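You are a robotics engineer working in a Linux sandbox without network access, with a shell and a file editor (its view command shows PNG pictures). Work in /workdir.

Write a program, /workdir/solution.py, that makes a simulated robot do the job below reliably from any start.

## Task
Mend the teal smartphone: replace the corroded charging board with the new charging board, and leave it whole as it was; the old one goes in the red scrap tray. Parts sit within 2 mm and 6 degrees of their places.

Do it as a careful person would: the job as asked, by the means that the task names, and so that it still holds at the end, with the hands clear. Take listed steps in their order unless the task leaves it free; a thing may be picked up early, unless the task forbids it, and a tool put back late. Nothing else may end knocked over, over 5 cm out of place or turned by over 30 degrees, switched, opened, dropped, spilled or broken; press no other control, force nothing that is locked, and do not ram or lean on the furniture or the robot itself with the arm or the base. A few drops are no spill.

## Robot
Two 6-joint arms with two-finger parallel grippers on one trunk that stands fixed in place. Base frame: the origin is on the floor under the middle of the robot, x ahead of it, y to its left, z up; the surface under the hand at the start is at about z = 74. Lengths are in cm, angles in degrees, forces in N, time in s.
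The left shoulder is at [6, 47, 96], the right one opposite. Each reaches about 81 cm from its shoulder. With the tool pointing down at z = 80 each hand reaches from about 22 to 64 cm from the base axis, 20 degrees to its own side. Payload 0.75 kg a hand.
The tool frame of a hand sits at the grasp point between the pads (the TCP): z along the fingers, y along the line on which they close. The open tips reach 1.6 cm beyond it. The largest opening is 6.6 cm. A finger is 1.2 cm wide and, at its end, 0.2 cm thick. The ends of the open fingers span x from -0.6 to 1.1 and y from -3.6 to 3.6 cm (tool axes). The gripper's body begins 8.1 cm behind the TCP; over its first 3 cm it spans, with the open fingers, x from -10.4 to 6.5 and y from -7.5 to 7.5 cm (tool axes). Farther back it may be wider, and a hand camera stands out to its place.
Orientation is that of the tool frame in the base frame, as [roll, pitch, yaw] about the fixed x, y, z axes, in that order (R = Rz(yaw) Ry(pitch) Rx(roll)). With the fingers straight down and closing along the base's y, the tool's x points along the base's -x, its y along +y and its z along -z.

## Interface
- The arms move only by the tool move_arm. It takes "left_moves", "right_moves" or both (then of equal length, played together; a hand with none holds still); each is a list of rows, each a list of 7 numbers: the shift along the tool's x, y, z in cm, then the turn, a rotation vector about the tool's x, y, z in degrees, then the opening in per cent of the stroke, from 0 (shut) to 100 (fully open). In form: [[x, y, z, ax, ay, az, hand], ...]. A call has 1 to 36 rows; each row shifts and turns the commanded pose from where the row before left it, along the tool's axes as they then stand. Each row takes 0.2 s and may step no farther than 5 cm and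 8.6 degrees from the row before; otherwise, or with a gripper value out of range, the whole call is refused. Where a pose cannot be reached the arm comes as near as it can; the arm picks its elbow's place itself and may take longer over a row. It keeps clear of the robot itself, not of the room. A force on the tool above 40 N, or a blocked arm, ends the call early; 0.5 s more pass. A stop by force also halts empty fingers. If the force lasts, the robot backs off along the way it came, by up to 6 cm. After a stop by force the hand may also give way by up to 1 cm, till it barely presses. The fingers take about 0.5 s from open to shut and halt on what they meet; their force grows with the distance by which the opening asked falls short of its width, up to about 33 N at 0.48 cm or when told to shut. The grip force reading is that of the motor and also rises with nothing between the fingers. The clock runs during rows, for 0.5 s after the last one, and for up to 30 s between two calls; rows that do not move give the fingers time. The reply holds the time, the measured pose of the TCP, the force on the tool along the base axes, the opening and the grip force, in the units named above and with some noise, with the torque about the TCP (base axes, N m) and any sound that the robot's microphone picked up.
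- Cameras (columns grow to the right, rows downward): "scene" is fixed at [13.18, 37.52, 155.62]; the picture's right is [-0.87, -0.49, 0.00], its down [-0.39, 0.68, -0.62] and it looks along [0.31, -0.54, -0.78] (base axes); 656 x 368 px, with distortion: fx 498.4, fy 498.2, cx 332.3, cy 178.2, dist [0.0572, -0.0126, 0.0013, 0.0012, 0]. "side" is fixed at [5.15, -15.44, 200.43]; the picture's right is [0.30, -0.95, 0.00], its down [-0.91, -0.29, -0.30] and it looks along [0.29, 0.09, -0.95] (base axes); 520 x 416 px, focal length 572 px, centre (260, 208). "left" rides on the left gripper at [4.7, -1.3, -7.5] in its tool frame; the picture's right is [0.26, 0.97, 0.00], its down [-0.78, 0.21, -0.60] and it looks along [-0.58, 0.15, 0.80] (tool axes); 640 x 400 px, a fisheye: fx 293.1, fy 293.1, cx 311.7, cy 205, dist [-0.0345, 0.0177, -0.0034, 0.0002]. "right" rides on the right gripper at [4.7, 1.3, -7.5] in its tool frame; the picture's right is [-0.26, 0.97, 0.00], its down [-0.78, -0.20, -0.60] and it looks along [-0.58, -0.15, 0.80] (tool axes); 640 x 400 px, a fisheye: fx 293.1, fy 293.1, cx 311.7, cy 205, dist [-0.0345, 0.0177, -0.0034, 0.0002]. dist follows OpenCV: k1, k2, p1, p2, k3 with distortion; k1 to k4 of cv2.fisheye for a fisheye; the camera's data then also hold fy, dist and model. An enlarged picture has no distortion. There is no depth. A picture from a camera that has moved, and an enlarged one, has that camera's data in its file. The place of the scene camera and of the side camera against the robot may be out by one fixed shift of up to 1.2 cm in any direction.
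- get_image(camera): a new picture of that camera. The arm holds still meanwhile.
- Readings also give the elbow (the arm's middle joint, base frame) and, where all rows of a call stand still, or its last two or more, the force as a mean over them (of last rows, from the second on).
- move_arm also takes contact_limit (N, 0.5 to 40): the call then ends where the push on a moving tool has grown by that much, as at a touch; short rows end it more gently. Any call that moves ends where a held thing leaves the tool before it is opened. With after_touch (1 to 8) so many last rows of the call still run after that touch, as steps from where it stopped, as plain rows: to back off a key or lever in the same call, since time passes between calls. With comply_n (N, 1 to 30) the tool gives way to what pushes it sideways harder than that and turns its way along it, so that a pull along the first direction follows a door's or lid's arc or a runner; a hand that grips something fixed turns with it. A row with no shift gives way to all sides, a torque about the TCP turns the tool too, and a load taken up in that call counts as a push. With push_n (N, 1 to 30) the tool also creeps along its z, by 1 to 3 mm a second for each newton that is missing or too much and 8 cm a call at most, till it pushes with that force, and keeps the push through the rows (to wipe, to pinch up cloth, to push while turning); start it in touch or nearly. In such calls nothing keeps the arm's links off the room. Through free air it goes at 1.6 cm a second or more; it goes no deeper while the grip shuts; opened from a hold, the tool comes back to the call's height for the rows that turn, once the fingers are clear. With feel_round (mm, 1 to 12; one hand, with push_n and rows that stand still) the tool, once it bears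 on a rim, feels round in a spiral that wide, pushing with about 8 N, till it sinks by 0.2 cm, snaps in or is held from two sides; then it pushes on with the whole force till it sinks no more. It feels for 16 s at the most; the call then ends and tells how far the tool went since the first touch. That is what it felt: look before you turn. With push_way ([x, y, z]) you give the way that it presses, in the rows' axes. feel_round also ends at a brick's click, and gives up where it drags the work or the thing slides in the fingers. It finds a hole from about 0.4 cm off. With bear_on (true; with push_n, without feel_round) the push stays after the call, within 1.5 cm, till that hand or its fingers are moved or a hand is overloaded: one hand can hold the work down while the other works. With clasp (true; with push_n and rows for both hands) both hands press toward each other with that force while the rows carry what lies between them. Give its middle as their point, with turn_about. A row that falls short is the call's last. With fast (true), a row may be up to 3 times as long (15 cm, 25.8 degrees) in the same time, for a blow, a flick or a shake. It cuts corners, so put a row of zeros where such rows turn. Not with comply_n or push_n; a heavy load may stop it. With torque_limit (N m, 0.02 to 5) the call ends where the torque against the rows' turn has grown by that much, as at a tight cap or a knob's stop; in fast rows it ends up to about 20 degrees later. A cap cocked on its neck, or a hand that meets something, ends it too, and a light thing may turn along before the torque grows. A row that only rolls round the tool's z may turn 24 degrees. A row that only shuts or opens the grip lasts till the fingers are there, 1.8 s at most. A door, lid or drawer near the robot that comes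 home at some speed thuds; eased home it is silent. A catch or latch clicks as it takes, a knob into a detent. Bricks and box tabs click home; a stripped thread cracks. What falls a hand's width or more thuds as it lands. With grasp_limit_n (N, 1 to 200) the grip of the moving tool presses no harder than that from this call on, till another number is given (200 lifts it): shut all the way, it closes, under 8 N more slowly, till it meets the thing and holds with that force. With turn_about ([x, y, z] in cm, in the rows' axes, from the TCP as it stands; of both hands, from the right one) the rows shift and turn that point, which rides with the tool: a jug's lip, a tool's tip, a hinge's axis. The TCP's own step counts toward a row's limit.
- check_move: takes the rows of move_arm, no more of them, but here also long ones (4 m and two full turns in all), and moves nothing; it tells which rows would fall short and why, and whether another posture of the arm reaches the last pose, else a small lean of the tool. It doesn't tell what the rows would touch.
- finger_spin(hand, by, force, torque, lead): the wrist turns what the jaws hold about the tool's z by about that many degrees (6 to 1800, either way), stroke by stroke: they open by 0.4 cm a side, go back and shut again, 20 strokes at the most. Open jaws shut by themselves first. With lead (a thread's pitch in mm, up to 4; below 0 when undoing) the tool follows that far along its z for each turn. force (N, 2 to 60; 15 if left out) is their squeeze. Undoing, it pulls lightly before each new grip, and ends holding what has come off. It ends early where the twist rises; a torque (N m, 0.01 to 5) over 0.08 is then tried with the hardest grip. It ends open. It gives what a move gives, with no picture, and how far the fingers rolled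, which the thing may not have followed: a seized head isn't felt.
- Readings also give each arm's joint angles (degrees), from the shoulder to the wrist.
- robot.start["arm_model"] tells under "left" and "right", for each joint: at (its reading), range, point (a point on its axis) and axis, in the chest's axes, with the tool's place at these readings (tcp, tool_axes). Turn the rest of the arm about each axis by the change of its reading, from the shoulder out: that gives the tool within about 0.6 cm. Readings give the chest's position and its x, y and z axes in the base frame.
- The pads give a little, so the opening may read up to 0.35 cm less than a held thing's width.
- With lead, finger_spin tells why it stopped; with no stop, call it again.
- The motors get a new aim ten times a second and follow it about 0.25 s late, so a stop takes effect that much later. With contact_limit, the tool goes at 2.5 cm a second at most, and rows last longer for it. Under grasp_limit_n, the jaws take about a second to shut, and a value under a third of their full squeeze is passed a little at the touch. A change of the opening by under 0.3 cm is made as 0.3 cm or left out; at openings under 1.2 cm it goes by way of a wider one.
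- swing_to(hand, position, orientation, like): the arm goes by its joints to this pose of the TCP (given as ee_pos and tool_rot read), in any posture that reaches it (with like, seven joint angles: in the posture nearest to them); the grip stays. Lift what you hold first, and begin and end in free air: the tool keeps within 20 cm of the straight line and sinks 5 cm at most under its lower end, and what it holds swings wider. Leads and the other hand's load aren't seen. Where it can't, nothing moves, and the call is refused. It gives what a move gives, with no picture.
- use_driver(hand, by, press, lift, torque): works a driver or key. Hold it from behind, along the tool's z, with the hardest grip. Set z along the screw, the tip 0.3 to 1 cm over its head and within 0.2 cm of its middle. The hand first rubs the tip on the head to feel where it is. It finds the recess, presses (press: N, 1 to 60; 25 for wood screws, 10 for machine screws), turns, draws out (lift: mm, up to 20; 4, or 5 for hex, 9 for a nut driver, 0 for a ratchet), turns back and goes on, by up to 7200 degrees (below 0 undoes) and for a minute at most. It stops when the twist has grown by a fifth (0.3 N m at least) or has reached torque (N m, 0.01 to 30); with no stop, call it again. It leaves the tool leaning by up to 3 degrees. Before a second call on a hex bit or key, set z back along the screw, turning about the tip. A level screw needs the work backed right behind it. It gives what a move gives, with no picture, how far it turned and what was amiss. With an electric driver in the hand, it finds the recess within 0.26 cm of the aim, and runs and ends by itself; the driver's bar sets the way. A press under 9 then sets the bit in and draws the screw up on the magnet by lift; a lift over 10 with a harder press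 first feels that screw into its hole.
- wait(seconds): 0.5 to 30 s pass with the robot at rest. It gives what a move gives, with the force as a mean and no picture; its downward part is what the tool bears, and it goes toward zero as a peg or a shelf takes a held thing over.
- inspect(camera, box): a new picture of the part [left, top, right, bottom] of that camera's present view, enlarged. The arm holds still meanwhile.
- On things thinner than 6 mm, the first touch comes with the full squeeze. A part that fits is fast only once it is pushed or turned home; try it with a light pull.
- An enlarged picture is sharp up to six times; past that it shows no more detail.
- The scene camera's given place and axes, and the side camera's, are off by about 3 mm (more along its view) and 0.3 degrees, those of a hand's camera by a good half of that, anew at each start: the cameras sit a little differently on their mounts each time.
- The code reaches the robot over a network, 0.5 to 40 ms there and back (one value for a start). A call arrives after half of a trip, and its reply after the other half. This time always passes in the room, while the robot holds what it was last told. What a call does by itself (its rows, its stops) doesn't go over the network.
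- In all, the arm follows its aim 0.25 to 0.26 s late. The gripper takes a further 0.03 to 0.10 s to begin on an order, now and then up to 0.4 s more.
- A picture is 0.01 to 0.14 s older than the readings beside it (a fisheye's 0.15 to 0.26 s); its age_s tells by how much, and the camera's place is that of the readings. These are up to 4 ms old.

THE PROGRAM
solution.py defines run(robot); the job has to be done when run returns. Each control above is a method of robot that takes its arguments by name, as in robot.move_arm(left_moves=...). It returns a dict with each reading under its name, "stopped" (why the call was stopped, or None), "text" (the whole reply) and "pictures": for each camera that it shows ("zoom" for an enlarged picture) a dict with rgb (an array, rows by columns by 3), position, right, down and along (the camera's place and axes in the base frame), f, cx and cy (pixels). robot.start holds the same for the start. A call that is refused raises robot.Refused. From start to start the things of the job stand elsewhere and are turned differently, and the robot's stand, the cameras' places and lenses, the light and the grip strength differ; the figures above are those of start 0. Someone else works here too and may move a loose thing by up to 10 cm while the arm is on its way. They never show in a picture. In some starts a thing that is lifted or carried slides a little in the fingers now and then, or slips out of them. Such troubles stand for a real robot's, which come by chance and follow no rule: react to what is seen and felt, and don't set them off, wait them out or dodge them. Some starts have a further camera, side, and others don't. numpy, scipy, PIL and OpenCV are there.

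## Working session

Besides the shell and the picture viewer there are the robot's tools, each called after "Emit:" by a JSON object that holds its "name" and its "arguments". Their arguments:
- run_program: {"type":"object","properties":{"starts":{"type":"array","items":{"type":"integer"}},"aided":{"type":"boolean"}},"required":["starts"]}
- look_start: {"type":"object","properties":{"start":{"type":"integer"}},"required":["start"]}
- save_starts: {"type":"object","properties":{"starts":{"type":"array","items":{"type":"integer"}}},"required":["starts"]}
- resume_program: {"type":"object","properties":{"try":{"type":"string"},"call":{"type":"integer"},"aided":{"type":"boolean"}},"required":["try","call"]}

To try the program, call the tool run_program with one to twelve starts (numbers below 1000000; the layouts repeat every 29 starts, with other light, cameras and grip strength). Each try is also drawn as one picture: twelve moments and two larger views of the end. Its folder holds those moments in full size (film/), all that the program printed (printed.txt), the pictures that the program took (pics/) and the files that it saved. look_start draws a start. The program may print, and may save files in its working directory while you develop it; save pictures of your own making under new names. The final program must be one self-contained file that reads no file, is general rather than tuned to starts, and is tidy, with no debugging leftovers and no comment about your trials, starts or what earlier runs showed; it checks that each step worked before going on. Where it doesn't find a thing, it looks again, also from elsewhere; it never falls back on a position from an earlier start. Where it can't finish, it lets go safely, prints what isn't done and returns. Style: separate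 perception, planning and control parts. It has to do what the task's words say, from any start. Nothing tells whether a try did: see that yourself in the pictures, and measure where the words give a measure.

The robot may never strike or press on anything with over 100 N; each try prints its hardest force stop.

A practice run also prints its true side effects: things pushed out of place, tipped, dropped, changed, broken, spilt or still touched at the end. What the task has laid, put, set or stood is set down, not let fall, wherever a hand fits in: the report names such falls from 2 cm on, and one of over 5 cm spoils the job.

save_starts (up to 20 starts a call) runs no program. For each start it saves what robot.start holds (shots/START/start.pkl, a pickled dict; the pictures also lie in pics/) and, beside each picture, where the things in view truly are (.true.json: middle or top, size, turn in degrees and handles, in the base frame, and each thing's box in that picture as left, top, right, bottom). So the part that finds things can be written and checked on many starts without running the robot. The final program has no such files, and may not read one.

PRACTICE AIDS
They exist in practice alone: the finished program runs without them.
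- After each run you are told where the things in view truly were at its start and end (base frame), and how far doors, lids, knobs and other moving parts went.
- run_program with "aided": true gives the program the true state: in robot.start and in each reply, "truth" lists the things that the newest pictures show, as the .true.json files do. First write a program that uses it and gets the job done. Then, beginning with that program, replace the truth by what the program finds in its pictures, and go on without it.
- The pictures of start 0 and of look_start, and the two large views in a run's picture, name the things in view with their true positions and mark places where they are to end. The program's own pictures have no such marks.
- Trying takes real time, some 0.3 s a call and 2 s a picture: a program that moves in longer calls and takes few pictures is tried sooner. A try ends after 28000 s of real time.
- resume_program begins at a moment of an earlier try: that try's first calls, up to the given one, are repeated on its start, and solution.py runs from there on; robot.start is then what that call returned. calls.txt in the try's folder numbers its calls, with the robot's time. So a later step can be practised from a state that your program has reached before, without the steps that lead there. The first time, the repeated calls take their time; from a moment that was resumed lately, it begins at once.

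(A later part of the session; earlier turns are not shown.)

```bash
cd /workdir; cat src/k_handling.py
```

```text
class Handling:
    """Looking for things, and taking, setting down, seating and pressing one part."""

    def __init__(self, robot):
        self.robot, self.bench, self.space = robot, Bench(), FreeSpace()
        self.arms, self.hands, self.active = [Arm(robot, side) for side in ("right", "left")], [], None

    # ---- getting about

    def cruise(self, part=None):
        """The height of the finger tips at which they, and a part that may swing in them, pass over everything."""
        top = max(apply(thing.pose, thing.corners())[:, 2].max() for thing in self.bench.known() if thing is not part)
        if part and part.hand:
            corners = apply(part.pose, part.corners()) - part.hand.tip[:3, 3]
            swing = 0.15 * np.linalg.norm(corners[:, :2], axis=1).max()
            return max(top + 0.9, min(top + 0.9 + swing, BENCH + 4.6)) - corners[:, 2].min()
        return top + 1.5

    def retire(self, hand):
        """Take an empty hand up and to its own side, out of the other's way."""
        if self.bench.held_by(hand) is None:
            hand.rise(max(0.0, 8 - hand.tip[2, 3]), pace=2.0)
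            hand.arm.stand_aside()

    def use(self, hand):
        if self.active not in (None, hand):
            self.retire(self.active)
        self.active = hand
        if not hand.oriented:
            self.orient(hand)

    # ---- looking

    def orient(self, hand):
        """Find how a hand's camera sits and, where it can, the holder; gives the views that showed the holder."""
        bench, views = self.bench, []
        hand.arm.opening = 100.0
        body = Body([solid for thing in [bench.holder, *bench.phone()] for solid in thing.body.solids])
        shoulder = apply(hand.base, hand.arm.chain.shoulder)
        heading = np.degrees(np.arctan2(-shoulder[1], -shoulder[0]))
        for back, height, yaw in ((5, 14, 0), (15, 9, 0), (12, 14, heading), (18, 7, heading), (8, 18, -heading / 2)):
            hand.travel(vantage(hand, turn([0, 0, yaw]) @ [-back, 0, 0], height, attitude(yaw)), height)
            if hand.clarity < 0.86:
                hand.calibrate()
            view = hand.look()
            for place in likely_places(view, body, 0.0, np.zeros(2), 8, count=2, yaws=range(-12, 13, 4)):
                hand.correct(place)
                view.pose = hand.camera
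                if bench.anchor(hand, view, 1.2):
                    views.append(view)
                    break
                hand.correct(inverse(place))
                view.pose = hand.camera
            if views and hand.clarity >= 0.86:
                break
        hand.oriented = True
        return views

    def search(self, thing):
        """Look for a thing from one place after another, and more closely at what may be it."""
        bench, thing.lost, thing.seated = self.bench, True, False
        thing.trail.append(np.zeros(3) if thing.place is None else thing.middle)
        load = bench.held_by(self.active)
        hands = [self.active] + [hand for hand in self.hands if hand is not self.active and not load]
        height, lean = (self.cruise(load), load.lean) if load else (7.0, 0)
        stances = [(0, lean), (90, lean), (-90, lean)] + ([] if load else [(0, -25)])
        best = 0.33, None
        for hand, tip, middle in lookouts(hands, self.space, thing.trail[0], height, stances):
            self.use(hand)
            hand.arm.opening = 0.0 if load else 100.0
            hand.travel(tip, min(height, 6))
            view = hand.look()
            if np.linalg.norm(tip[:2, 3]) < 14:
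                bench.anchor(hand, view, 0.7)
            bench.review(hand, view)
            spots, rated = [], []
            for thing.body in thing.forms:
                rated += [(score, place, apply(place, thing.corners(1.0))) for score, place in
                          bench.identify(hand, view, thing, bench.guesses(hand, view, thing, middle, 15))]
            for score, place, corners in sorted(rated, key=lambda entry: -entry[0]):
                new = all(np.linalg.norm((corners.mean(0) - spot)[:2]) > 1 for spot in spots)
                if new and score > 0.15 and best[0] < 0.62 and len(spots) < 3:
                    spots.append(corners.mean(0))
                    closer = hand.look(corners)
                    for thing.body in thing.forms:
                        rating, found = bench.close_up(hand, closer, thing, place)
                        best = best_of([best, (rating, (thing.body, found))])
                        log("search", thing.name, score, spots[-1], thing.body.slope, rating, found)  # DEV
            if best[0] >= 0.62:
                break
        if best[1] is None:
            raise Trouble(f"the {thing.name} is not to be seen")
        (thing.body, thing.place), thing.lost = best[1], False
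        truth()  # DEV

    def phone_view(self, hand, point=None):
        """A picture of the part of the phone round a point or the fingers, by which the hand's pose is corrected."""
        middle = np.clip(hand.tip[:3, 3] if point is None else point, [-4, -1, 0.5], [2, 1, 0.5])
        view = hand.look([middle + (x, y, 0) for x in (-4.2, 4.2) for y in (-4.6, 4.6)])
        hidden = any(thing.trail and thing.over_holder for thing in self.bench.known())
        if not self.bench.anchor(hand, view, 0.3 if hand.tip[2, 3] < 2.5 else 0.7) and not hidden:
            raise Trouble("the holder is not to be seen")
        return view

    def watch(self, hand, part, reach):
        """Look at a part under the fingers; it may be off by reach."""
        bench = self.bench
        if part.over_holder:
            view = self.phone_view(hand)
            latched = part.seated and part.presses
            found = latched or bench.measure(hand, view, part, 0.4 * reach, 5 * reach, 0.1 * reach, 1.5 * reach)
            found = found or reach < 0.5 or part.seated and part.misses or bench.resembles(hand, view, part) > 0.4
            if part.seated and not found:
                part.grip.misses += 1
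                raise Trouble(f"the {part.name} does not seem to lie in its seat")
        else:
            view = hand.look(apply(part.place, part.corners(reach + 0.2)))
            found = bench.measure(hand, view, part, reach, 10 * reach, 0.4 * reach, 1.5 * reach, close_up=True)
            resemblance = bench.resembles(hand, view, part)
            log("resembles", part.name, resemblance)  # DEV
            found = resemblance > 0.7 or found and (reach < 0.5 or resemblance > 0.25)
        if not found:
            score, place = bench.close_up(hand, view, part, part.place)
            log("close up", score, place, tilt_of(place))  # DEV
            part.place, part.lost = (place, False) if score > 0.5 else (part.place, True)
            raise Trouble(f"the {part.name} is not where it was")

    def spot_is_clear(self, hand, part, place):
        """Look, from beside it, whether the bench is still bare where a held part is to go."""
        outline = footprint(part, place, 0.2)
        tip = place @ inverse(part.in_hand)
        tip[2, 3] = self.cruise(part)
        hand.travel(sidelong(hand, part, tip, outline, self.space), tip[2, 3])
        view = hand.look()
        points, marked = marks_on_bench(view, sum(self.bench.surroundings(hand), []), outline.mean(0), 9)
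        inside = Delaunay(outline).find_simplex(points[:, :2]) >= 0
        log("spot check", part.name, int(inside.sum()), int((marked & inside).sum()), int(marked.sum()))  # DEV
        if (marked & inside).sum() < 8:
            return True
        self.space.block(points[marked])
        self.bench.trace(hand, view)
        return False

    # ---- handling one part

    def pick(self, part, hand, grip, lean, play):
        self.use(hand)
        part.grip, part.lean = grip, lean
        hand.arm.opening = min(100.0, 100 * (grip.width + play) / STROKE)
        clear = part.body.high[2] - grip.point[2] + 0.4
        hand.travel(raised(part.place @ part.hold, clear + 2.2), self.cruise())
        self.watch(hand, part, 1.0)
        hand.go(raised(part.place @ part.hold, clear + 0.2), pace=1.0)
        grip.misses += 1
        for _ in range(2):
            self.approach(hand, part, clear, 0.15)
            if -self.grip_error(hand, part)[2] > clear + 0.8:
                raise Trouble(f"something stops the fingers above the {part.name}")
            if np.abs(self.grip_error(hand, part)[:2]).max() < 0.13:
                break
        if part.over_holder:
            self.reach_in(hand, part)
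        else:
            self.stand_by(hand, part, play)
        snaps = hand.arm.snaps - bool(part.seated and part.presses)
        hand.grip(0, part.squeeze)
        log("grip", lean, part.grips.index(grip), play, self.grip_error(hand, part), hand)  # DEV
        too_high = part.seated and -self.grip_error(hand, part)[2] > 0.17 + 0.05 * part.misses
        if too_high or not self.grips(hand, part):
            self.adjust_grip(hand, part)
            raise Trouble(f"the fingers did not close well on the {part.name}")
        part.start_afresh()
        taken = step_of(inverse(part.place @ part.hold) @ hand.tip) * [1, 0, 1, 0, 1, 0]
        part.hand, part.in_hand, part.seated = hand, inverse(part.hold @ nudge(taken)), False
        self.free(part, snaps)
        self.check_grip(part)

    def free(self, part, snaps):
        """Lift a gripped part.  If the phone's frame pops out of its catch and comes along, twist the part in it."""
        hand, frame, start = part.hand, self.bench.frame, part.hand.tip
        for twist in (4, -4, 0):
            self.lift(part)
            if part is frame or not part.over_holder or frame.seated and hand.arm.snaps >= snaps:
                return
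            frame.seated, before = False, frame.place
            hand.go(raised(start, 1.5), 0.3, learn=0.0)
            if self.bench.measure(hand, self.phone_view(hand), frame, 0.6, 3, 0.4, 5) and self.misfit(part)[1] > 0.75:
                frame.seated = (self.misfit(frame) < [0.2, 0.08]).all()
                log("frame", frame.place, tilt_of(frame.place), frame.seated)  # DEV
                return
            frame.place = before
            hand.go(start, 0.2, learn=0.0)
            turned = before @ pose(part.grip.point, yaw=twist) @ pose(-part.grip.point)
            hand.settle(raised(turned @ inverse(part.in_hand), 0.05), apply(part.in_hand, part.base()), 0.1, 0.2, 3)
            log("twisted", hand.tip[:3, 3] - start[:3, 3], yaw_of(part.pose), hand)  # DEV
        self.let_go(hand, part, part.play)
        raise Trouble(f"the {part.name} sticks in the frame")

    def lift(self, part):
        hand, start = part.hand, part.hand.tip
        for height, pace in ((0.45, 0.15), (1.0, 0.2), (2.0, 0.35), (3.0, 0.5), (4.0, 0.5)):
            hand.go(raised(start, height), pace, learn=0.0)
            log("lift", height, hand.tip[:3, 3] - start[:3, 3])  # DEV
            if hand.tip[2, 3] - start[2, 3] > 0.6:
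                return
        raise Trouble(f"the {part.name} does not come loose")

    def drag(self, part, hand, tip, shift):
        """Slide a part over the bench, under the shut finger tips, to where it can be gripped."""
        on_part = inverse(part.place) @ tip
        self.use(hand)
        hand.arm.opening = 100.0
        hand.travel(raised(tip, 2.0), self.cruise())
        self.bench.measure(hand, hand.look(apply(part.place, part.corners(1.2))), part, 1.0, 10, 0.1, 1.0)
        hand.grip(0)
        hand.settle(raised(part.place @ on_part, 0.4), [(0, 0, 0)], 0.2, 0.2)
        hand.touch()
        log("drag", part.name, shift, hand)  # DEV
        hand.slide(shift)
        log("dragged", hand)  # DEV
        hand.rise(1.5, pace=0.3)
        part.move(pose(shift))
        part.start_afresh()
        self.search(part)

    def grips(self, hand, part):
        return abs(hand.arm.gap - (part.grip.width - 0.1)) < 0.2

    def check_grip(self, part):
        if not self.grips(part.hand, part):
            raise Trouble(f"the {part.name} slipped out of the fingers")

    def adjust_grip(self, hand, part):
        """After a grip that closed on something else, aim a little higher; after one that missed, a little lower."""
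        if part.seated:
            part.grip.point[2] += 0.05 * np.sign(hand.arm.gap - part.grip.width)
        hand.grip(max(part.grip.width, hand.arm.gap) + 0.5)

    def grip_error(self, hand, part):
        """How far the finger tips are from their place on a part: along them, across them and downward."""
        level = inverse(part.grip.hold(0))
        return (level @ inverse(part.place) @ hand.tip - level @ part.hold)[:3, 3]

    def approach(self, hand, part, height, upright):
        points = [(0, sign * part.grip.width / 2, 0) for sign in (-1, 1)]
        hand.settle(raised(part.place @ part.hold, height), points, 0.12, upright, tries=3)
        self.watch(hand, part, 0.3)
        log("pick", part.name, height, self.grip_error(hand, part), hand)  # DEV

    def reach_in(self, hand, part):
        """Bring the open fingers to a part in the phone, by sight."""
        for tries_left in range(4, -1, -1):
            self.approach(hand, part, 0.0, 0.06)
            if (np.abs(self.grip_error(hand, part)) < [0.2, 0.2, 0.08]).all() or not tries_left:
                hand.relax()
                log("relaxed", self.grip_error(hand, part))  # DEV
                if (np.abs(self.grip_error(hand, part)) < [0.25, 0.25, 0.12]).all():
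                    return

    def stand_by(self, hand, part, play):
        """Stand the open fingers down on either side of a part, which tells just how low it lies."""
        def above_sole(height):
            return raised(part.place @ part.hold, part.sole - part.grip.point[2] + height)

        for attempt in range(4):
            if attempt:
                hand.rise(0.4, pace=0.2)
            hand.settle(above_sole(0.3), [(0, 0, 0)], min(0.15, play / 6), 0.2, 3)
            hand.touch()
            sole = apply(part.place, [*part.grip.point[:2], part.sole])
            rise = hand.lowest - sole[2]
            log("touch", rise, hand)  # DEV
            if rise > 0.38 + 0.05 * part.misses:
                hand.rise(0.5, pace=0.2)
                break
            if rise > -0.6:
                sight = sole - hand.camera[:3, 3]
                part.move(pose(sight * rise / sight[2]))
            if part.step or rise <= -0.6:
                hand.settle(above_sole(part.step), [(0, 0, 0)], 0.2, 0.08)
                hand.relax()
            else:
                hand.ease()
            view = hand.look(apply(part.place, part.corners(0.7)))
            if not any(self.bench.measure(hand, view, part, reach, 10 * reach, 0.01, 0.5) for reach in (0.3, 0.8)):
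                hand.rise(1.2, pace=0.3, rest=2)
                self.watch(hand, part, 1.0)
                if attempt < 2:
                    continue
                break
            log("eased", hand.lowest - sole[2] - rise, self.grip_error(hand, part), hand)  # DEV
            along, across, down = self.grip_error(hand, part)
            if (np.array([abs(along), abs(across), -down]) < np.array([0.25, 0.45, 0.15]) + 0.05 * attempt).all():
                return
        raise Trouble(f"the fingers do not come down beside the {part.name}")

    def let_go(self, hand, part, play):
        part.place, part.hand = part.pose, None
        hand.grip(part.grip.width + play)

    def tip_for(self, part, place, tilt=0.0):
        """The pose of the finger tips that puts a held part at a pose, or stands it there on its edge by a tilt."""
        tip = place @ inverse(part.in_hand) @ pose(rotation=turn([0, -tilt, 0]))
        level, tilted = (apply(where, part.corners())[:, 2].min() for where in (place, tip @ part.in_hand))
        return raised(tip, level - tilted)

    def set_down(self, part, place, slack, tilt=0.0):
        """Set a held part down at a pose; False if it meets something higher above that than the slack."""
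        hand, tip = part.hand, self.tip_for(part, place, tilt)
        hand.travel(raised(tip, 1.2), self.cruise(part))
        self.check_grip(part)
        hand.step(raised(tip, 0.25), learn=0.0)
        hand.touch()
        rise = hand.tip[2, 3] - tip[2, 3]
        log("set", part.name, rise, hand)  # DEV
        if rise > slack:
            hand.rise(1.5, pace=0.4)
            return False
        hand.correct(pose([0, 0, min(rise, 0.5)]))
        hand.ease()
        self.let_go(hand, part, 1.2)
        part.place = pose((part.middle - apply(place, part.body.middle)) * [1, 1, 0]) @ place
        hand.rise(0.8, pace=0.3)
        hand.rise(2.4, rest=2)
        self.watch(hand, part, 0.7)
        log("lies", part.name, part.middle, yaw_of(part.place), tilt_of(part.place))  # DEV
        return True

    def misfit(self, part):
        """How far the lower corners of a part are beside their seat in the phone at most, and above it on the whole."""
        errors = apply(inverse(self.bench.seat(part)) @ part.pose, part.base()) - part.base()
        log("   misfit", errors.mean(0))  # DEV
        return np.array([np.linalg.norm(errors[:, :2], axis=1).max(), errors[:, 2].mean()])

    def check_slide(self, part):
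        """See from close up whether a narrow part has slid along the fingers, which a wider picture does not tell."""
        hand, before = part.hand, part.in_hand
        if not part.wide:
            view = hand.look(apply(part.pose, part.corners(0.7)))
            self.bench.measure(hand, view, part, 0.5, 5, 0.3, 1.0, close_up=True)
            slide = (apply(part.in_hand, part.body.middle) - apply(before, part.body.middle))[2]
            log("slide", slide)  # DEV
            if abs(slide) < 0.15:
                part.in_hand = before

    def find_in_fingers(self, part, view, reaches):
        """Correct the pose of a held part by a view; it may have slid in the fingers or swung round them."""
        hand, before = part.hand, part.in_hand
        for reach, swing in [(reach, 0) for reach in reaches] + [(1.0, swing) for swing in (7, -7, 14, -14)]:
            part.in_hand = pose(rotation=turn([0, swing, 0])) @ before
            if self.bench.measure(hand, view, part, reach, 10 * reach, 0.1 * reach, 3 * reach):
                return
        part.in_hand = before
        raise Trouble(f"the {part.name} is not to be seen in the fingers")

    def seat(self, part):
        """Line a held part up just above its seat, and let it go."""
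        bench, hand = self.bench, part.hand
        above = bench.seat(part) @ inverse(part.in_hand)
        above[2, 3] = self.cruise(part)
        hand.travel(above, above[2, 3])
        self.check_slide(part)
        for attempt in range(15):
            self.check_grip(part)
            self.find_in_fingers(part, self.phone_view(hand), (0.4, 1.0) if attempt == 0 else (0.2, 0.5, 1.0))
            log("seat", part.name, step_of(inverse(part.hold) @ inverse(part.in_hand)))  # DEV
            if (self.misfit(part) < [0.06 + 0.004 * attempt, part.hover + 0.12]).all():
                hand.relax()
                if (self.misfit(part) < [0.09 + 0.004 * attempt, part.hover + 0.2]).all():
                    self.let_go(hand, part, part.play)
                    return hand.rise(0.6, pace=0.2)
            points = apply(part.in_hand, part.base())
            goal = raised(bench.seat(part), part.hover) @ inverse(part.in_hand)
            if attempt % 5:
                hand.settle(goal, points, 0.05, 0.1, tries=5)
            else:
                hand.arm.offset[0] = 0.0
                hand.settle(raised(goal, 0.4), points, 0.15, 0.1, tries=2)
        raise Trouble(f"the {part.name} cannot be lined up with its seat")

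    def locate(self, hand, part):
        """Find from its sides just how a part lies on the phone or the holder; False if it is not to be seen there."""
        bench, sightings = self.bench, []
        guess = part.place  # DEV
        hand.arm.opening = 100.0
        for tip in side_views(hand, part.middle):
            hand.travel(tip, 2.6)
            view = self.phone_view(hand, part.middle)
            if any(bench.measure(hand, view, part, reach, 12 * reach, 0.3 * reach, 6 * reach) for reach in (0.4, 1.2)):
                sightings.append((view, part.middle, bench.surroundings(hand, [part])))
            log("side", yaw_of(tip), len(sightings), part.middle - apply(guess, part.body.middle), yaw_of(part.place), tilt_of(part.place))  # DEV
            if len(sightings) == part.sides:
                triangulate(part, sightings)
                return True
        return False

    def is_seated(self, hand, part, slack):
        """Draw the hand back and look whether a part lies in its seat, or loose on its catch, within the slack."""
        hand.rise(max(0.0, 2.6 - hand.tip[2, 3]))
        part.place, part.seated = self.bench.seat(part), False
        part.lost = not self.locate(hand, part)
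        log("check", part.name, not part.lost, tilt_of(part.place))  # DEV
        part.seated = not part.lost and (self.misfit(part) < [slack + 0.08, slack + 0.25 * bool(part.presses)]).all()
        truth()  # DEV
        for thing in self.bench.phone():
            thing.place = self.bench.seat(thing)
        return part.seated

    def press(self, hand, part, point):
        """Push on a point of a part with the shut finger tips, till it snaps home."""
        top = self.bench.frame.place @ pose(point)
        lean = easiest_lean(hand, lambda lean: [top @ pose(rotation=attitude(0, lean))])[0]
        slant = np.sin(np.radians(lean))
        spot = top @ pose([0.3 * np.sign(slant), 0, 0.5 * abs(slant)], attitude(0, lean))
        hand.arm.opening, snaps = 0.0, hand.arm.snaps
        hand.travel(raised(spot, 1.5), self.cruise())
        hand.grip(0)
        self.phone_view(hand)
        hand.settle(raised(spot, 0.5), [(0, 0, 0)], 0.1, 0.15)
        hand.touch()
        log("press", lean, hand.tip[:3, 3] - spot[:3, 3], hand)  # DEV
        if hand.arm.snaps <= snaps:
            hand.bear(32)
        log("pressed", hand.tip[:3, 3] - spot[:3, 3])  # DEV
        hand.rise(0.8, pace=0.3)
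```

```bash
cd /workdir; cat src/l_repair.py src/z_run.py; cat tools/dev.py
```

```text
TRIES = 7


class Repair(Handling):
    """The steps of the job.  Each goes on from the state that it finds, so it can be tried again."""

    failures = 0

    def steps(self):
        bench = self.bench
        return ([("look over the bench", self.survey, ())]
                + [(f"take out the {part.name}", self.take_out, (part,)) for part in bench.stack[::-1]]
                + [("put the corroded board in the scrap tray", self.scrap, (bench.old,))]
                + [(f"fit the {part.name}", self.install, (part,)) for part in [bench.new, *bench.stack]])

    def survey(self):
        bench = self.bench
        for arm in self.arms:
            arm.stand_aside()
        holder, views = find_holder({name: self.robot.get_image(camera=name)["pictures"][name]
                                     for name in self.robot.start["pictures"]})
        self.hands = sorted((Hand(arm, holder) for arm in self.arms), key=lambda hand: hand.distance(np.zeros(3)))
        main = self.active = self.hands[0]
        close_views = self.orient(main)
        if not close_views:
            raise Trouble(f"the {main.side} hand's camera does not find the holder")
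        for view in close_views + views:
            self.space.add(view)
        for thing, lift in ((bench.mat, 0.0), (bench.tray, 0.0), (bench.new, PEDESTAL)):
            score, place = bench.sight(main, close_views + views, thing, lift)
            log("survey", thing.name, score, place)  # DEV
            thing.place = place if score > 0.35 else None
            if score < 0.55 and thing is not bench.mat:
                self.search(thing)
        bench.pad.place = bench.new.place.copy()
        self.hands.sort(key=lambda hand: hand.distance(np.zeros(3)) + 0.15 * hand.distance(bench.new.middle))
        self.reserve_spots()

    def reserve_spots(self):
        bench, main, grip = self.bench, self.hands[0], self.bench.new.grips[0]
        tray_hand = tray_plan(bench.tray, bench.old, self.hands)[0]
        if tray_hand is not main or lean_for(main, grip, [bench.new.place])[1] > 1.5:
            self.reserve(bench.new, [(hand, grip.hold(15)) for hand in self.hands])
        for part in sorted(bench.stack, key=lambda part: -np.prod((part.body.high - part.body.low)[:2])):
            self.reserve(part, [(main, part.grip.hold(lean_for(main, part.grip, [part.place])[0]))])

    def reserve(self, part, reachers):
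        """Set a place on the bench aside for a part, if there is one that the (hand, hold) pairs reach."""
        self.space.spots.pop(part, None)
        for margin in (0.5, 0.1):
            place = self.space.find(part, self.bench.known(), reachers, np.array([-10.0, 0.0]), margin)
            if place is not None:
                self.space.spots[part] = place
                log("spot", part.name, apply(place, part.body.middle), yaw_of(place), len(reachers))  # DEV
                return place
        return None

    def spot_for(self, part, reachers):
        """A place on the bench for a part, if need be one set aside for another part or seen to be taken before."""
        for relent in (lambda: None, self.space.spots.clear, lambda: self.space.blocked.fill(0)):
            relent()
            if self.reserve(part, reachers) is not None:
                return self.space.spots[part]
        raise Trouble(f"there is no room on the bench for the {part.name}")

    def park(self, part, others=()):
        """Set a held part down on the bare bench, where its own hand and the other (hand, hold) pairs reach it."""
        hand, reachers = part.hand, [(part.hand, part.hold), *others]
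        place = self.space.spots.get(part)
        for attempt in range(6):
            if attempt or place is None or any(one.stretch(place @ hold) > REACH + 1 for one, hold in reachers):
                place = self.spot_for(part, reachers)
            if self.spot_is_clear(hand, part, place):
                if self.set_down(part, place, 0.55 + 0.15 * attempt):
                    return
                self.space.block(grid_over(footprint(part, place, 0)))
        raise Trouble(f"no bare place is to be found for the {part.name}")

    def find(self, part):
        """Make sure where a part is that was lost, or that could not be taken from the holder."""
        if part.misses and part.over_holder and not (part.lost or part.hand or part.seated and part.presses):
            part.lost = not self.pinpoint(part)
        if part.lost:
            self.search(part)
            if part.over_holder:
                self.pinpoint(part)

    def pinpoint(self, part):
        hand = min(self.hands, key=lambda hand: hand.distance(part.middle) + 3 * (hand is not self.active))
        self.use(hand)
        found = self.locate(hand, part)
        part.seated = part.seated and (self.misfit(part) < [0.18, 0.15]).all()
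        return found

    def take(self, part, takers, goals):
        """Pick a part up; if it lies awkwardly on the bench, slide it free first."""
        cost, plan = grip_plan(self.bench, part, self.hands, takers, goals)
        awkward = cost > 18 and apply(part.place, part.base())[:, 2].min() < BENCH + 0.3
        way = awkward and drag_plan(self.bench, self.space, part, self.hands)
        if way:
            self.drag(part, *way)
            cost, plan = grip_plan(self.bench, part, self.hands, takers, goals)
        if plan is None:
            part.lost = True
            raise Trouble(f"the {part.name} lies out of reach")
        self.pick(part, *plan)

    def bring(self, part, takers, goals):
        """Get a part into one of the hands that can take it to these poses, if need be by way of the bench."""
        grip = part.grips[0]
        for _ in range(3):
            if not part.hand:
                self.take(part, takers, goals)
            in_reach = all(part.hand.stretch(goal @ part.hold) < REACH + 2 for goal in goals)
            if part.hand in takers and part.grip is grip and in_reach:
                return
            hand = min(takers, key=lambda hand: lean_for(hand, grip, goals)[1] + (hand is not self.hands[0]))
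            self.park(part, [(hand, grip.hold(max(15, lean_for(hand, grip, goals)[0])))])
        raise Trouble(f"neither hand can bring the {part.name} to its place")

    def take_out(self, part):
        self.find(part)
        if not part.hand and part.over_holder:
            self.take(part, self.hands, [])
        if part.hand:
            self.park(part)

    def scrap(self, part):
        bench, tray = self.bench, self.bench.tray
        if tray.lost:
            self.search(tray)
        self.find(part)
        outline = apply(inverse(tray.place) @ part.place, part.base())[:, :2]
        if not part.hand and (np.abs(outline) < TRAY.high[:2]).all():
            return
        hand, place, lean = tray_plan(tray, part, self.hands)
        if bench.new in self.space.spots:
            self.space.spots[part] = self.space.spots[bench.new]
        self.bring(part, [hand], [])
        self.space.spots.pop(part, None)
        tip = self.tip_for(part, place, lean - part.lean)
        tip[2, 3] = self.cruise(part)
        hand.travel(tip, tip[2, 3])
        view = hand.look(apply(tray.place, tray.corners(1.0)))
        if not bench.measure(hand, view, tray, 1.5, 8, 0.3, 1.0) or bench.resembles(hand, view, tray) < 0.3:
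            tray.lost = True
            raise Trouble("the scrap tray is not where it was")
        tray.place = pose([*tray.place[:2, 3], 0], yaw=yaw_of(tray.place))
        _, place, lean = tray_plan(tray, part, [hand])
        if not self.set_down(part, place, 0.55 + 0.2 * self.failures, lean - part.lean):
            raise Trouble("the corroded board does not come down on the tray's floor")

    def install(self, part):
        if part.hand:
            self.park(part)
        self.find(part)
        if part.bed and part.refusals > 1:
            self.take_out(part)
            part.refusals = 0
            self.is_seated(self.active, part.bed, 0.12)
        if part.bed and not part.bed.seated:
            self.install(part.bed)
        self.bring(part, self.hands, [self.bench.seat(part)])
        self.space.spots.pop(part, None)
        hand, snaps = part.hand, part.hand.arm.snaps
        self.seat(part)
        if not self.is_seated(hand, part, 0.095 + 0.02 * min(self.failures, 4)):
            part.refusals += 1
            raise Trouble(f"the {part.name} did not drop into its seat")
        for point in 2 * list(part.presses):
            if hand.arm.snaps <= snaps:
                self.press(hand, part, point)
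        if part.presses and hand.arm.snaps <= snaps:
            part.seated, part.refusals = False, 2
            raise Trouble(f"the {part.name} did not snap home")

    # ---- when a step goes wrong

    def tend_frame(self):
        """Put the phone's frame back into the holder, if a part has pulled it out."""
        frame = self.bench.frame
        if not frame.seated and self.bench.held_by(self.active) in (None, frame):
            if not frame.hand and self.is_seated(self.active, frame, 0.13):
                self.press(self.active, frame, *frame.presses)
            else:
                self.install(frame)

    def attempt(self, step, *arguments):
        for self.failures in range(TRIES):
            try:
                if self.failures:
                    self.recover()
                self.tend_frame()
                return step(*arguments)
            except Trouble as trouble:
                log("TROUBLE", trouble)  # DEV
                if self.failures == TRIES - 1:
                    raise
                print(f"Trying again: {trouble}.")

    def recover(self):
        """Bring the working hand to a safe height, and note whether it has lost what it held."""
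        hand = self.active
        if hand is None:
            return
        part = self.bench.held_by(hand)
        if part and not self.grips(hand, part):
            part.place, part.hand, part.lost = part.pose, None, True
            part = None
        hand.arm.stopped, hand.arm.offset = None, np.zeros(6)
        if not part and hand.arm.gap > 0.3 and hand.arm.opening == 0:
            hand.grip(hand.arm.gap + 0.8)
        hand.rise(max(0.0, self.cruise(part) - hand.tip[2, 3]), pace=0.4)

    def finish(self):
        """Set down what is still held, and take the hands clear."""
        if self.active is None:
            return
        for action in (self.recover, self.unload, lambda: self.retire(self.active)):
            try:
                action()
            except (Trouble, self.robot.Refused) as trouble:
                print(f"While letting go: {trouble}.")

    def unload(self):
        """Park a held part, or else lower it where it was taken from till it rests there."""
        hand = self.active
        part = self.bench.held_by(hand)
        if part is None:
            return
        try:
            self.park(part)
        except Trouble:
            self.recover()
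            if part.hand:
                hand.travel(raised(self.tip_for(part, part.place), 0.8), self.cruise(part))
                hand.touch()
                self.let_go(hand, part, part.play)


def run(robot):
    repair = Repair(robot)
    steps = repair.steps()
    try:
        while steps:
            _, step, arguments = steps[0]
            repair.attempt(step, *arguments)
            steps.pop(0)
    except Exception as trouble:
        print(f"Stopped: {trouble}.")
        print("Not done: " + "; ".join(name for name, _, _ in steps) + ".")
    else:
        print("The new charging board is in, the phone is closed, and the old board lies in the scrap tray.")
    repair.finish()
import pickle,json,os,time,traceback
np.set_printoptions(precision=2,suppress=True,linewidth=220)
DEV={'n':0,'pic':0,'fits':[],'calls':[],'truth':{},'origin':None}
def P(*a):
    with open('out.txt','a') as f: print(*a,file=f)
def log(*a):
    out=[]
    for x in a:
        if isinstance(x,Hand):
            T=x.tip;x=f"| {x.side[0]} tip {T[:3,3]} F {x.arm.force.round(0)} gap {x.arm.gap} off {(x.arm.chain.solve(x.arm.aim,x.arm.joints)-x.arm.joints)[1:3].round(1)}"
        elif isinstance(x,np.ndarray) and x.shape==(4,4): x=f"{x[:3,3]} yaw {yaw_of(x):.1f}"
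        elif isinstance(x,float): x=round(x,2)
        out.append(x)
    if out[0]=='   misfit':
        t=open('out.txt').read();open('out.txt','w').write(t[:-1]+' ~ '+str(out[1])+'\n');return
    P(DEV['n'],*out)
class Spy:
    def __init__(s,robot): s.r=robot; s.start=robot.start; s.Refused=robot.Refused
    def __getattr__(s,n):
        def f(**k):
            r=getattr(s.r,n)(**k); DEV['n']+=1; DEV['pic']+=len(r.get('pictures') or {})>0
            DEV['calls'].append((n,k,{a:b for a,b in r.items() if a!='pictures'}))
            for t in r.get('truth',[]): DEV['truth'][t['name']]=(DEV['n'],t)
            x=[l for l in r['text'].split('\n') if l.startswith(('heard','stopped','felt'))]
            if x or r.get('stopped'): P(DEV['n'],'  !!',x,r.get('stopped'))
            return r
        return f
def _names(L):
    g={id(v):k for k,v in globals().items() if isinstance(v,Body)};g.update({id(FINGERS[k]):k for k in(-1,1)})
    return [(g.get(id(b),'?'),p.copy()) for b,p in L]
_fit=fit
def fit(view,movers,others,vague,pivot,spread,reach=0.3,twist=0.0,riders=()):
    t=time.process_time();r=_fit(view,movers,others,vague,pivot,spread,reach,twist,riders)
    m=_names(movers);d=step_of(inverse(pivot)@r.motion@pivot)
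    DEV['fits'].append(dict(call=DEV['n'],pose=view.pose.copy(),movers=m,others=_names(others),vague=_names([*riders,*vague]),pivot=pivot.copy(),spread=spread,reach=reach,twist=twist,motion=r.motion,support=r.support,count=r.count))
    if reach<0.75 and twist!=6 and r.support<(0.5 if m[0][0] in('HOLDER','FRAME') else 0.62) and DEV['n']>4: P(DEV['n'],f'    fit#{len(DEV["fits"])-1}',m[0][0],f'r{reach:.1f} {r.support:.2f}/{r.count}',d[:3],d[3:].round(1),f'{time.process_time()-t:.1f}s')
    return r
_follow=Arm.follow
def follow(self,path,rest=0,learn=0.5,**o):
    q,off=self.joints.copy(),self.offset.copy();_follow(self,path,rest,learn,**o)
    DEV.setdefault('moves',[]).append(dict(n=DEV['n'],side=self.side,q=q,path=np.array(path),got=self.joints.copy(),off=off,aim=self.chain.solve(self.aim,self.joints),rest=rest,learn=learn,F=self.force,z=self.tool[2,3],hr=np.linalg.norm((apply(self.tool,self.chain.wrist)-self.chain.shoulder)[:2])))
Arm.follow=follow
class Pk(pickle.Pickler):
    def persistent_id(s,o):
        if isinstance(o,Spy): return 'ROBOT'
        if isinstance(o,Body): return _names([(o,np.eye(4))])[0][0]
        if isinstance(o,type) and o.__name__ in('Repair','Bench','Hand','Arm','Chain','View','Thing','Part','Grip','FreeSpace'): return o.__name__
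class Upk(pickle.Unpickler):
    def persistent_load(s,k): return s.robot if k=='ROBOT' else globals()[k]
SHORT={'white battery':'battery','square loudspeaker':'spk','charging coil':'coil','amber link cable':'cable','connector guard':'guard','corroded charging board':'old','teal back cover':'cover','new charging board':'new','smartphone frame':'frame','red scrap tray':'tray'}
SEEN={}
def truth():
    o=[]
    for n,(c,t) in DEV['truth'].items():
        if n in SHORT and c>=DEV['n']-1:
            if DEV['origin'] is None and n=='smartphone frame': DEV['origin']=np.array([*t['centre'][:2],75.4])
            if DEV['origin'] is not None: 
                x=f"{SHORT[n]} {','.join('%g'%v for v in (np.array(t['centre'])-DEV['origin']).round(1)+0)} y{t['yaw']+90:.0f} t{t['tilt']} z{t['foot_top_z'][0]-75.4:.1f}"
                if SEEN.get(n)!=x: o.append(x)
                SEEN[n]=x
    if o: P('   T',' | '.join(o))
def inject(job,cfg,robot):
    """practice only: let go of carried parts at random, to exercise the recovery"""
    rng=np.random.default_rng(int(abs(robot.start['left_ee_pos'][0]*1000+robot.start['right_ee_pos'][1]*77))+cfg.get('seed',0));done=set();_travel=Hand.travel
    def travel(self,tip,floor):
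        part=job.bench.held_by(self)
        if part and np.linalg.norm((tip-self.tip)[:2,3])>3 and len(done)<cfg.get('most',4) and part.name not in done and rng.random()<cfg['slip']*cfg.get('weights',{}).get(part.name,1):
            done.add(part.name)
            if self.tip[2,3]<floor-0.4: self.rise(floor-self.tip[2,3])
            path=self.arm.line(self.tool_for(raised(tip,max(0,floor-tip[2,3]))),2.0);k=int(rng.integers(0,max(1,len(path)-1)))
            if k: self.arm.follow(path[:k],learn=0.0)
            self.arm.opening=min(100.,100*(part.grip.width+0.5)/STROKE);self.arm.follow(path[k:k+3],learn=0.0);self.grip(0,self.squeeze)
            raise Trouble(f'INJECTED slip of the {part.name}')
        return _travel(self,tip,floor)
    if cfg.get('slip'): Hand.travel=travel
    if cfg.get('hook'): exec(open('/workdir/tools/'+cfg['hook']).read(),{**globals(),'job':job})
def run(robot):
    cfg=json.load(open('/workdir/dev.json'));robot=Spy(robot);first=0
    if cfg.get('resume') and robot.start['time_s']>1:
        u=Upk(open('/workdir/runs/'+cfg['resume'],'rb'));u.robot=robot;job,first,DEV['n'],DEV['origin']=u.load()
        fresh=Bench();job.bench.frame.__class__=Part
        for a,b in zip(job.bench.things,fresh.things):
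            for k,v in b.__dict__.items():
                if k not in('place','hand','in_hand','seated','lost','lean') or k not in a.__dict__: a.__dict__[k]=v
        if not hasattr(job.bench,'mat'): job.bench.mat=fresh.mat;job.bench.things.append(fresh.mat)
        for a in job.bench.things:
            if getattr(a,'bed',None) in fresh.things: a.bed=job.bench.things[fresh.things.index(a.bed)]
        for k,v in Repair(robot).__dict__.items(): job.__dict__.setdefault(k,v)
        for h in job.hands:
            if not hasattr(h.arm,"snaps"): h.arm.snaps=0;h.arm.offset=h.arm.offset+[0,0.6,0,0,0,0]
    else: job=Repair(robot)
    t0=time.time();inject(job,cfg,robot)
    try:
        for i,(name,step,args) in enumerate(job.steps()):
            if i<first: continue
            if i>=cfg.get('stop',99): break
            Pk(open(f's{i}.pkl','wb')).dump((job,i,DEV['n'],DEV['origin']))
            P('=====',i,name,'call',DEV['n'],f'real {time.time()-t0:.0f} cpu {time.process_time():.0f}')
            job.attempt(step,*args) if hasattr(job,'attempt') else step(*args)
            truth()
        Pk(open(f's{i}.pkl' if i>=cfg.get('stop',99) else 'end.pkl','wb')).dump((job,i,DEV['n'],DEV['origin']))
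        P('END call',DEV['n'],f'real {time.time()-t0:.0f}')
        if hasattr(job,'finish') and 'stop' not in cfg: job.finish()
    except Exception as e:
        P('FAILED',traceback.format_exc()[-900:]);print('FAILED',repr(e));truth()
        if hasattr(job,'finish') and 'stop' not in cfg: job.finish()
    finally:
        pickle.dump(DEV,open('dev.pkl','wb'))
```

```bash
cd /workdir; echo '{}' > dev.json; cat tools/evu.py tools/evs.py tools/tumb.py tools/tv.py tools/pv.py tools/ev2.sh tools/mk.sh tools/final.sh tools/sub.py tools/hook_edge.py
```

```text
"""evu.py K/N [filter] : the search for a tumbled guard in recorded views"""
import sys;args3=sys.argv[1:];sys.argv=sys.argv[:1]
exec(open('/workdir/tools/evt.py').read())
k,n=map(int,args3[0].split('/'));C=[c for c in C if len(args3)<2 or any(a in f"{c['run']}:{c['call']} {c['kind']}" for a in args3[1:])]
for c in C[k::n]:
    B,part,h=setup(c);part.body=BLANK_GUARD;v=V(c['file'],c['pose']);t0=time.time();tc=c['centre']
    if c['kind']=='inspect': R=sorted((B.rate(h,v,part,g) for g in B.guesses(v,part,tc[:2]+[.3,-.2],1.5)),key=lambda e:-e[0])
    else:
        B.review(h,v);sr=B.surroundings;B.surroundings=lambda hand,m=():sr(h,m);R=B.identify(h,v,part,B.guesses(v,part,v.pose[:2,3]+[6,0],15))
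    f=lambda e:f"{e[0]:.2f} t{tilt_of(e[1]):.0f} {(apply(e[1],part.body.middle)-tc).round(1)+0}" if e else '-'
    near=lambda e:np.linalg.norm((apply(e[1],part.body.middle)-tc)[:2])<1.5
    right=lambda e:near(e) and abs(tilt_of(e[1])-c['tilt']%180)<12
    print(c['run'][-4:],c['call'],c['kind'][:3],c['tilt'],f"d{c['dist']:.0f} right",f(next(filter(right,R),None)),'| stance',f(next((e for e in R if near(e) and not right(e)),None)),'| false',f(next((e for e in R if not near(e)),None)),f'{time.time()-t0:.0f}s',flush=True)
"""evs.py K/N [filter] : replays the search on the collected cases"""
import sys;args=sys.argv[1:];sys.argv=sys.argv[:1]
exec(open('/workdir/tools/pv.py').read())
import time
log=lambda *a:None
if os.environ.get('X'): exec(open(os.environ['X']).read())
class H:
    def __init__(s,f): s.f=f
    def fingers(s): return s.f
def setup(c):
    B=Bench();part=next(t for t in B.things if t.name==c['part']);L=[(body(n),p) for n,p in c['others']+c['vague'] if n!='?']
    for t in B.things:
        t.place=next((p for b,p in L if b is t.body),None);t.seated=t.place is not None and t is not B.holder and np.abs(t.place[:3,3]).max()<0.15
        t.lost=t.place is None and t in B.stack
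    part.lost=True;return B,part,H([(b,p) for b,p in L if b in FINGERS.values()])
def V(f,p): v=View(load(f));v.pose=p;return v
def err(c,part,p): return apply(p,part.body.middle)-c['centre'],wrap(yaw_of(p)-c['yaw'],180),tilt_of(p)-c['tilt']
def good(c,part,p):
    e,y,t=err(c,part,p);return np.linalg.norm(e)<0.55 and abs(y)<8 and abs(t)<8
if __name__=='__main__' and args:
  k,n=map(int,args[0].split('/'));C=[c for c in pickle.load(open('/tmp/cases.pkl','rb')) if c['tilt']<40 and (len(args)<2 or any(a in f"{c['run']}:{c['call']} {c['part']}" for a in args[1:]))]
  for c in C[k::n]:
    B,part,h=setup(c);v=V(*c['wide']);t0=time.time();B.review(h,v)
    mid=np.array(v.pose[:2,3])+[6,0];rs=B.identify(h,v,part,B.guesses(v,part,mid,15))
    near=[np.linalg.norm(err(c,part,p)[0][:2])<1.2 for s,p in rs]
    out=f"{c['run'][:3]}_{c['run'][-4:]}:{c['call']:<4}{part.name[-7:]:8}t{c['tilt']:<3} wide {max([s for (s,p),o in zip(rs,near) if o],default=0):.2f} false {max([s for (s,p),o in zip(rs,near) if not o],default=0):.2f} {time.time()-t0:.0f}s"
    if c['close']:
        t0=time.time();v=V(*c['close'][0][:2]);place=next((p for (s,p),o in zip(rs,near) if o),c['close'][0][2])
        s,p=B.close_up(h,v,part,place) if hasattr(B,'close_up') else best_of(B.rate(h,v,part,g) for g in [place,*B.guesses(v,part,apply(place,part.body.middle)[:2],1.5)])
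        e,y,t=err(c,part,p);out+=f" | close {s:.2f} {e.round(1)+0} y{y:.0f} t{t:.0f} {time.time()-t0:.0f}s {'ok' if good(c,part,p) else 'BAD'}"
    print(out,flush=True)
"""tumb.py GLOB.. : all search views that hold a tumbled guard or speaker -> /tmp/tumb.pkl"""
import sys;args=sys.argv[1:];sys.argv=sys.argv[:1]
exec(open('/workdir/tools/pv.py').read())
out=[]
for d in sorted(sum((glob.glob('/workdir/runs/'+a) for a in args),[])):
    if not os.path.exists(d+'/dev.pkl'): continue
    D,F=pics(d);n0=D['n']-len(D['calls']);T={}
    for i,(kind,_,r) in enumerate(D['calls']):
        c=n0+i+1
        for t in r.get('truth',[]): T[t['name']]=t
        for name,key in(('connector guard','GUARD'),('square loudspeaker','SPEAKER')):
            t=T.get(name);f=next((f for f in D['fits'] if f['call']==c and str(f['movers'][0][0]).startswith(key)),None)
            if t and t['tilt']>38 and c in F and f:
                v=View(load(F[c]));tc=np.array(t['centre'])-D['origin'];p=apply(inverse(f['pose']),tc)
                sc=[(body(n),q) for n,q in f['vague'] if n!='?']
                if p[2]>0 and v.holds(v.project(p),15) and in_sight(f['pose'],sc,tc[None])[0]:
                    out.append(dict(run=d[-13:],call=c,part=name.replace('square ',''),kind=kind,file=F[c],pose=f['pose'],centre=tc,yaw=t['yaw']+90,tilt=t['tilt'],others=f['others'],vague=f['vague'],dist=np.linalg.norm(p)))
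pickle.dump(out,open('/tmp/tumb.pkl','wb'))
import collections;print(collections.Counter((c['run'],c['part'],c['tilt'],c['kind']) for c in out))
import sys;args=sys.argv[1:];sys.argv=sys.argv[:1]
exec(open('/workdir/tools/pv.py').read())
C=pickle.load(open('/tmp/tumb.pkl','rb'));rows={}
for c in C:
    if args and not any(a in c['run']+c['part'] for a in args): continue
    rows.setdefault((c['run'],c['part'],c['tilt']),[]).append(c)
ims=[]
for k,L in rows.items():
    L=sorted(L,key=lambda c:(c['kind']!='inspect',c['dist']));L=[c for c in L if c['kind']=='inspect'][:2]+[c for c in L if c['kind']!='inspect'][::2];row=[]
    for c in L[:8]:
        v=View(load(c['file']));p=apply(inverse(c['pose']),c['centre']);u=v.project(p);h=int(v.focal[0]*2.6/c['dist'])
        im=cv2.resize(cv2.getRectSubPix(v.rgb[...,::-1].copy(),(2*h,2*h),tuple(map(float,u))),(180,180),interpolation=cv2.INTER_CUBIC)
        im=(255*(im/255.)**(1/1.3)).astype(np.uint8);cv2.putText(im,f"{c['run'][-4:]}:{c['call']} t{c['tilt']}",(2,12),0,0.45,(0,255,255));row.append(im)
    ims.append(np.concatenate(row+[row[0]*0]*(8-len(row)),1))
cv2.imwrite('/workdir/view/a.png',np.concatenate(ims,0))
"""pv.py RUN call[:fit] ... : pictures of calls, with the overlay of a fit"""
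exec(open('/workdir/tools/dv.py').read())
def pics(d):
    D=pickle.load(open(d+'/dev.pkl','rb'));n0=D['n']-len(D['calls'])
    cs=[n0+i+1 for i,c in enumerate(D['calls']) if c[0] in('inspect','get_image')]
    fs=[f for f in sorted(glob.glob(d+'/pics/*.png'),key=lambda f:int(os.path.basename(f).split('_')[0])) if not os.path.basename(f).startswith('000_')]
    return D,dict(zip(cs,fs[len(fs)-len(cs):]))
def body(n): return FINGERS[n] if n in(-1,1) else globals()[n]
def replay(D,F,k):
    f=D['fits'][k];v=View(load(F[f['call']]));v.pose=f['pose'];L=lambda key:[(body(n),p) for n,p in f[key] if n!='?']
    return v,f,L('movers'),L('others'),L('vague')
def drawn(v,mv,ot,vg,M,gain=1.3):
    c=inverse(v.pose);sc=[(b,c@M@p) for b,p in mv]+[(b,c@p) for b,p in ot+vg]
    return overlay(v,sc,range(len(mv)),vague=list(range(len(mv)+len(ot),len(sc))),gain=gain)
if __name__=='__main__' and len(sys.argv)>2:
    d='/workdir/runs/'+sys.argv[1];D,F=pics(d);ims=[]
    for a in sys.argv[2:]:
        if a[0]=='f':
            v,f,mv,ot,vg=replay(D,F,int(a[1:]));im=drawn(v,mv,ot,vg,f['motion']);a+=' c%d'%f['call']
        else: im=(255*(cv2.imread(F[int(a)])/255.)**(1/1.3)).astype(np.uint8)
        cv2.putText(im,a,(5,22),0,0.8,(0,255,255),2);ims.append(im)
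    n=len(ims);w=600 if n<7 else 450;c=min(n,3) if n<7 else 4
    ims=[cv2.resize(i,(w,int(w*i.shape[0]/i.shape[1])),interpolation=cv2.INTER_AREA) for i in ims];h=max(i.shape[0] for i in ims)
    ims=[np.pad(i,((0,h-i.shape[0]),(0,0),(0,0))) for i in ims];ims+=[ims[0]*0]*(-n%c)
    cv2.imwrite('/workdir/view/a.png',np.concatenate([np.concatenate(ims[i:i+c],1) for i in range(0,len(ims),c)],0))
#!/bin/bash
# ev2.sh OUT [filters]
o=$1; shift; export OMP_NUM_THREADS=1 OPENBLAS_NUM_THREADS=1
python3 /workdir/tools/evs.py 0/2 "$@" > /tmp/ev_a.txt 2>&1 & python3 /workdir/tools/evs.py 1/2 "$@" > /tmp/ev_b.txt 2>&1; wait
sort /tmp/ev_a.txt /tmp/ev_b.txt > /tmp/ev_$o.txt
echo "cases $(wc -l < /tmp/ev_$o.txt) ok $(grep -c ' ok$' /tmp/ev_$o.txt) bad $(grep -c 'BAD$' /tmp/ev_$o.txt)"
#!/bin/bash
cat src/[a-y]_*.py tools/dev.py $1 > solution.py
#!/bin/bash
cd /workdir; cat src/[a-z]_*.py | grep -v "# DEV" > ${1:-solution.py}
def sub(f,a,b):
    s=open('/workdir/src/'+f).read(); assert s.count(a)==1,(f,s.count(a),a); open('/workdir/src/'+f,'w').write(s.replace(a,b))
def between(f,a,b,new):
    s=open('/workdir/src/'+f).read(); i=s.index(a); j=s.index(b,i+1) if b else len(s); open('/workdir/src/'+f,'w').write(s[:i]+new+s[j:])
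import sys
_G=Hand.travel.__globals__;_G['TRIES']=4
_rng=np.random.default_rng(int(abs(job.robot.start['left_ee_pos'][0]*1000+job.robot.start['right_ee_pos'][1]*77)));_done=set()
def _drop(self,part):
    hand,B=part.hand,self.bench;_done.add(part.name);size=(part.body.high-part.body.low)[:2].min()
    for _ in range(200):
        o=[B.holder]*4+[t for t in(B.stack[-1],B.tray,B.mat,B.pad) if t is not part and t in B.known() and not t.hand and not t.seated];t=o[_rng.integers(len(o))]
        k=_rng.integers(2);s=_rng.choice([-1,1]);p=t.body.low+_rng.random(3)*(t.body.high-t.body.low)
        p[k]=t.body.middle[k]+s*((t.body.high-t.body.low)[k]/2+_rng.uniform(-0.1,0.45)*size);p=apply(t.pose,p)
        tip=pose([*p[:2],0],yaw=_rng.uniform(-20,20))@pose(-part.middle*[1,1,0])@hand.tip;tip[2,3]=self.cruise(part)
        if hand.stretch(tip)<REACH and np.linalg.norm(p[:2]-part.middle[:2])<16 and p[0]<6: break
    hand.rise(max(0,tip[2,3]-hand.tip[2,3]));path=hand.arm.line(hand.tool_for(tip),2.0)
    if len(path)>1: hand.arm.follow(path[:-1],learn=0.0)
    hand.arm.opening=min(100.,100*(part.grip.width+0.5)/STROKE);hand.arm.follow(path[-1:],learn=0.0,rest=2);hand.grip(0,hand.squeeze)
    raise Trouble(f'INJECTED slip of the {part.name}')
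_park,_out,_att,_tipfor=Repair.park,Repair.take_out,Repair.attempt,Repair.tip_for
def park(self,part,others=()):
    if part.name not in _done: _drop(self,part)
    return _park(self,part,others)
def tip_for(self,part,*a):
    if part.name not in _done: _drop(self,part)
    return _tipfor(self,part,*a)
def take_out(self,part):
    self.find(part)
    if not part.hand and part.name in _done and (tilt_of(part.place)>4 or part.middle[2]>-0.7): self.take(part,self.hands,[])
    return _out(self,part)
def attempt(self,step,*a):
    try: _att(self,step,*a)
    except Trouble as t:
        P('GAVE UP',t);self.recover()
        if a and a[0].hand: self.unload()
Repair.park,Repair.take_out,Repair.attempt,Repair.tip_for=park,take_out,attempt,tip_for
```

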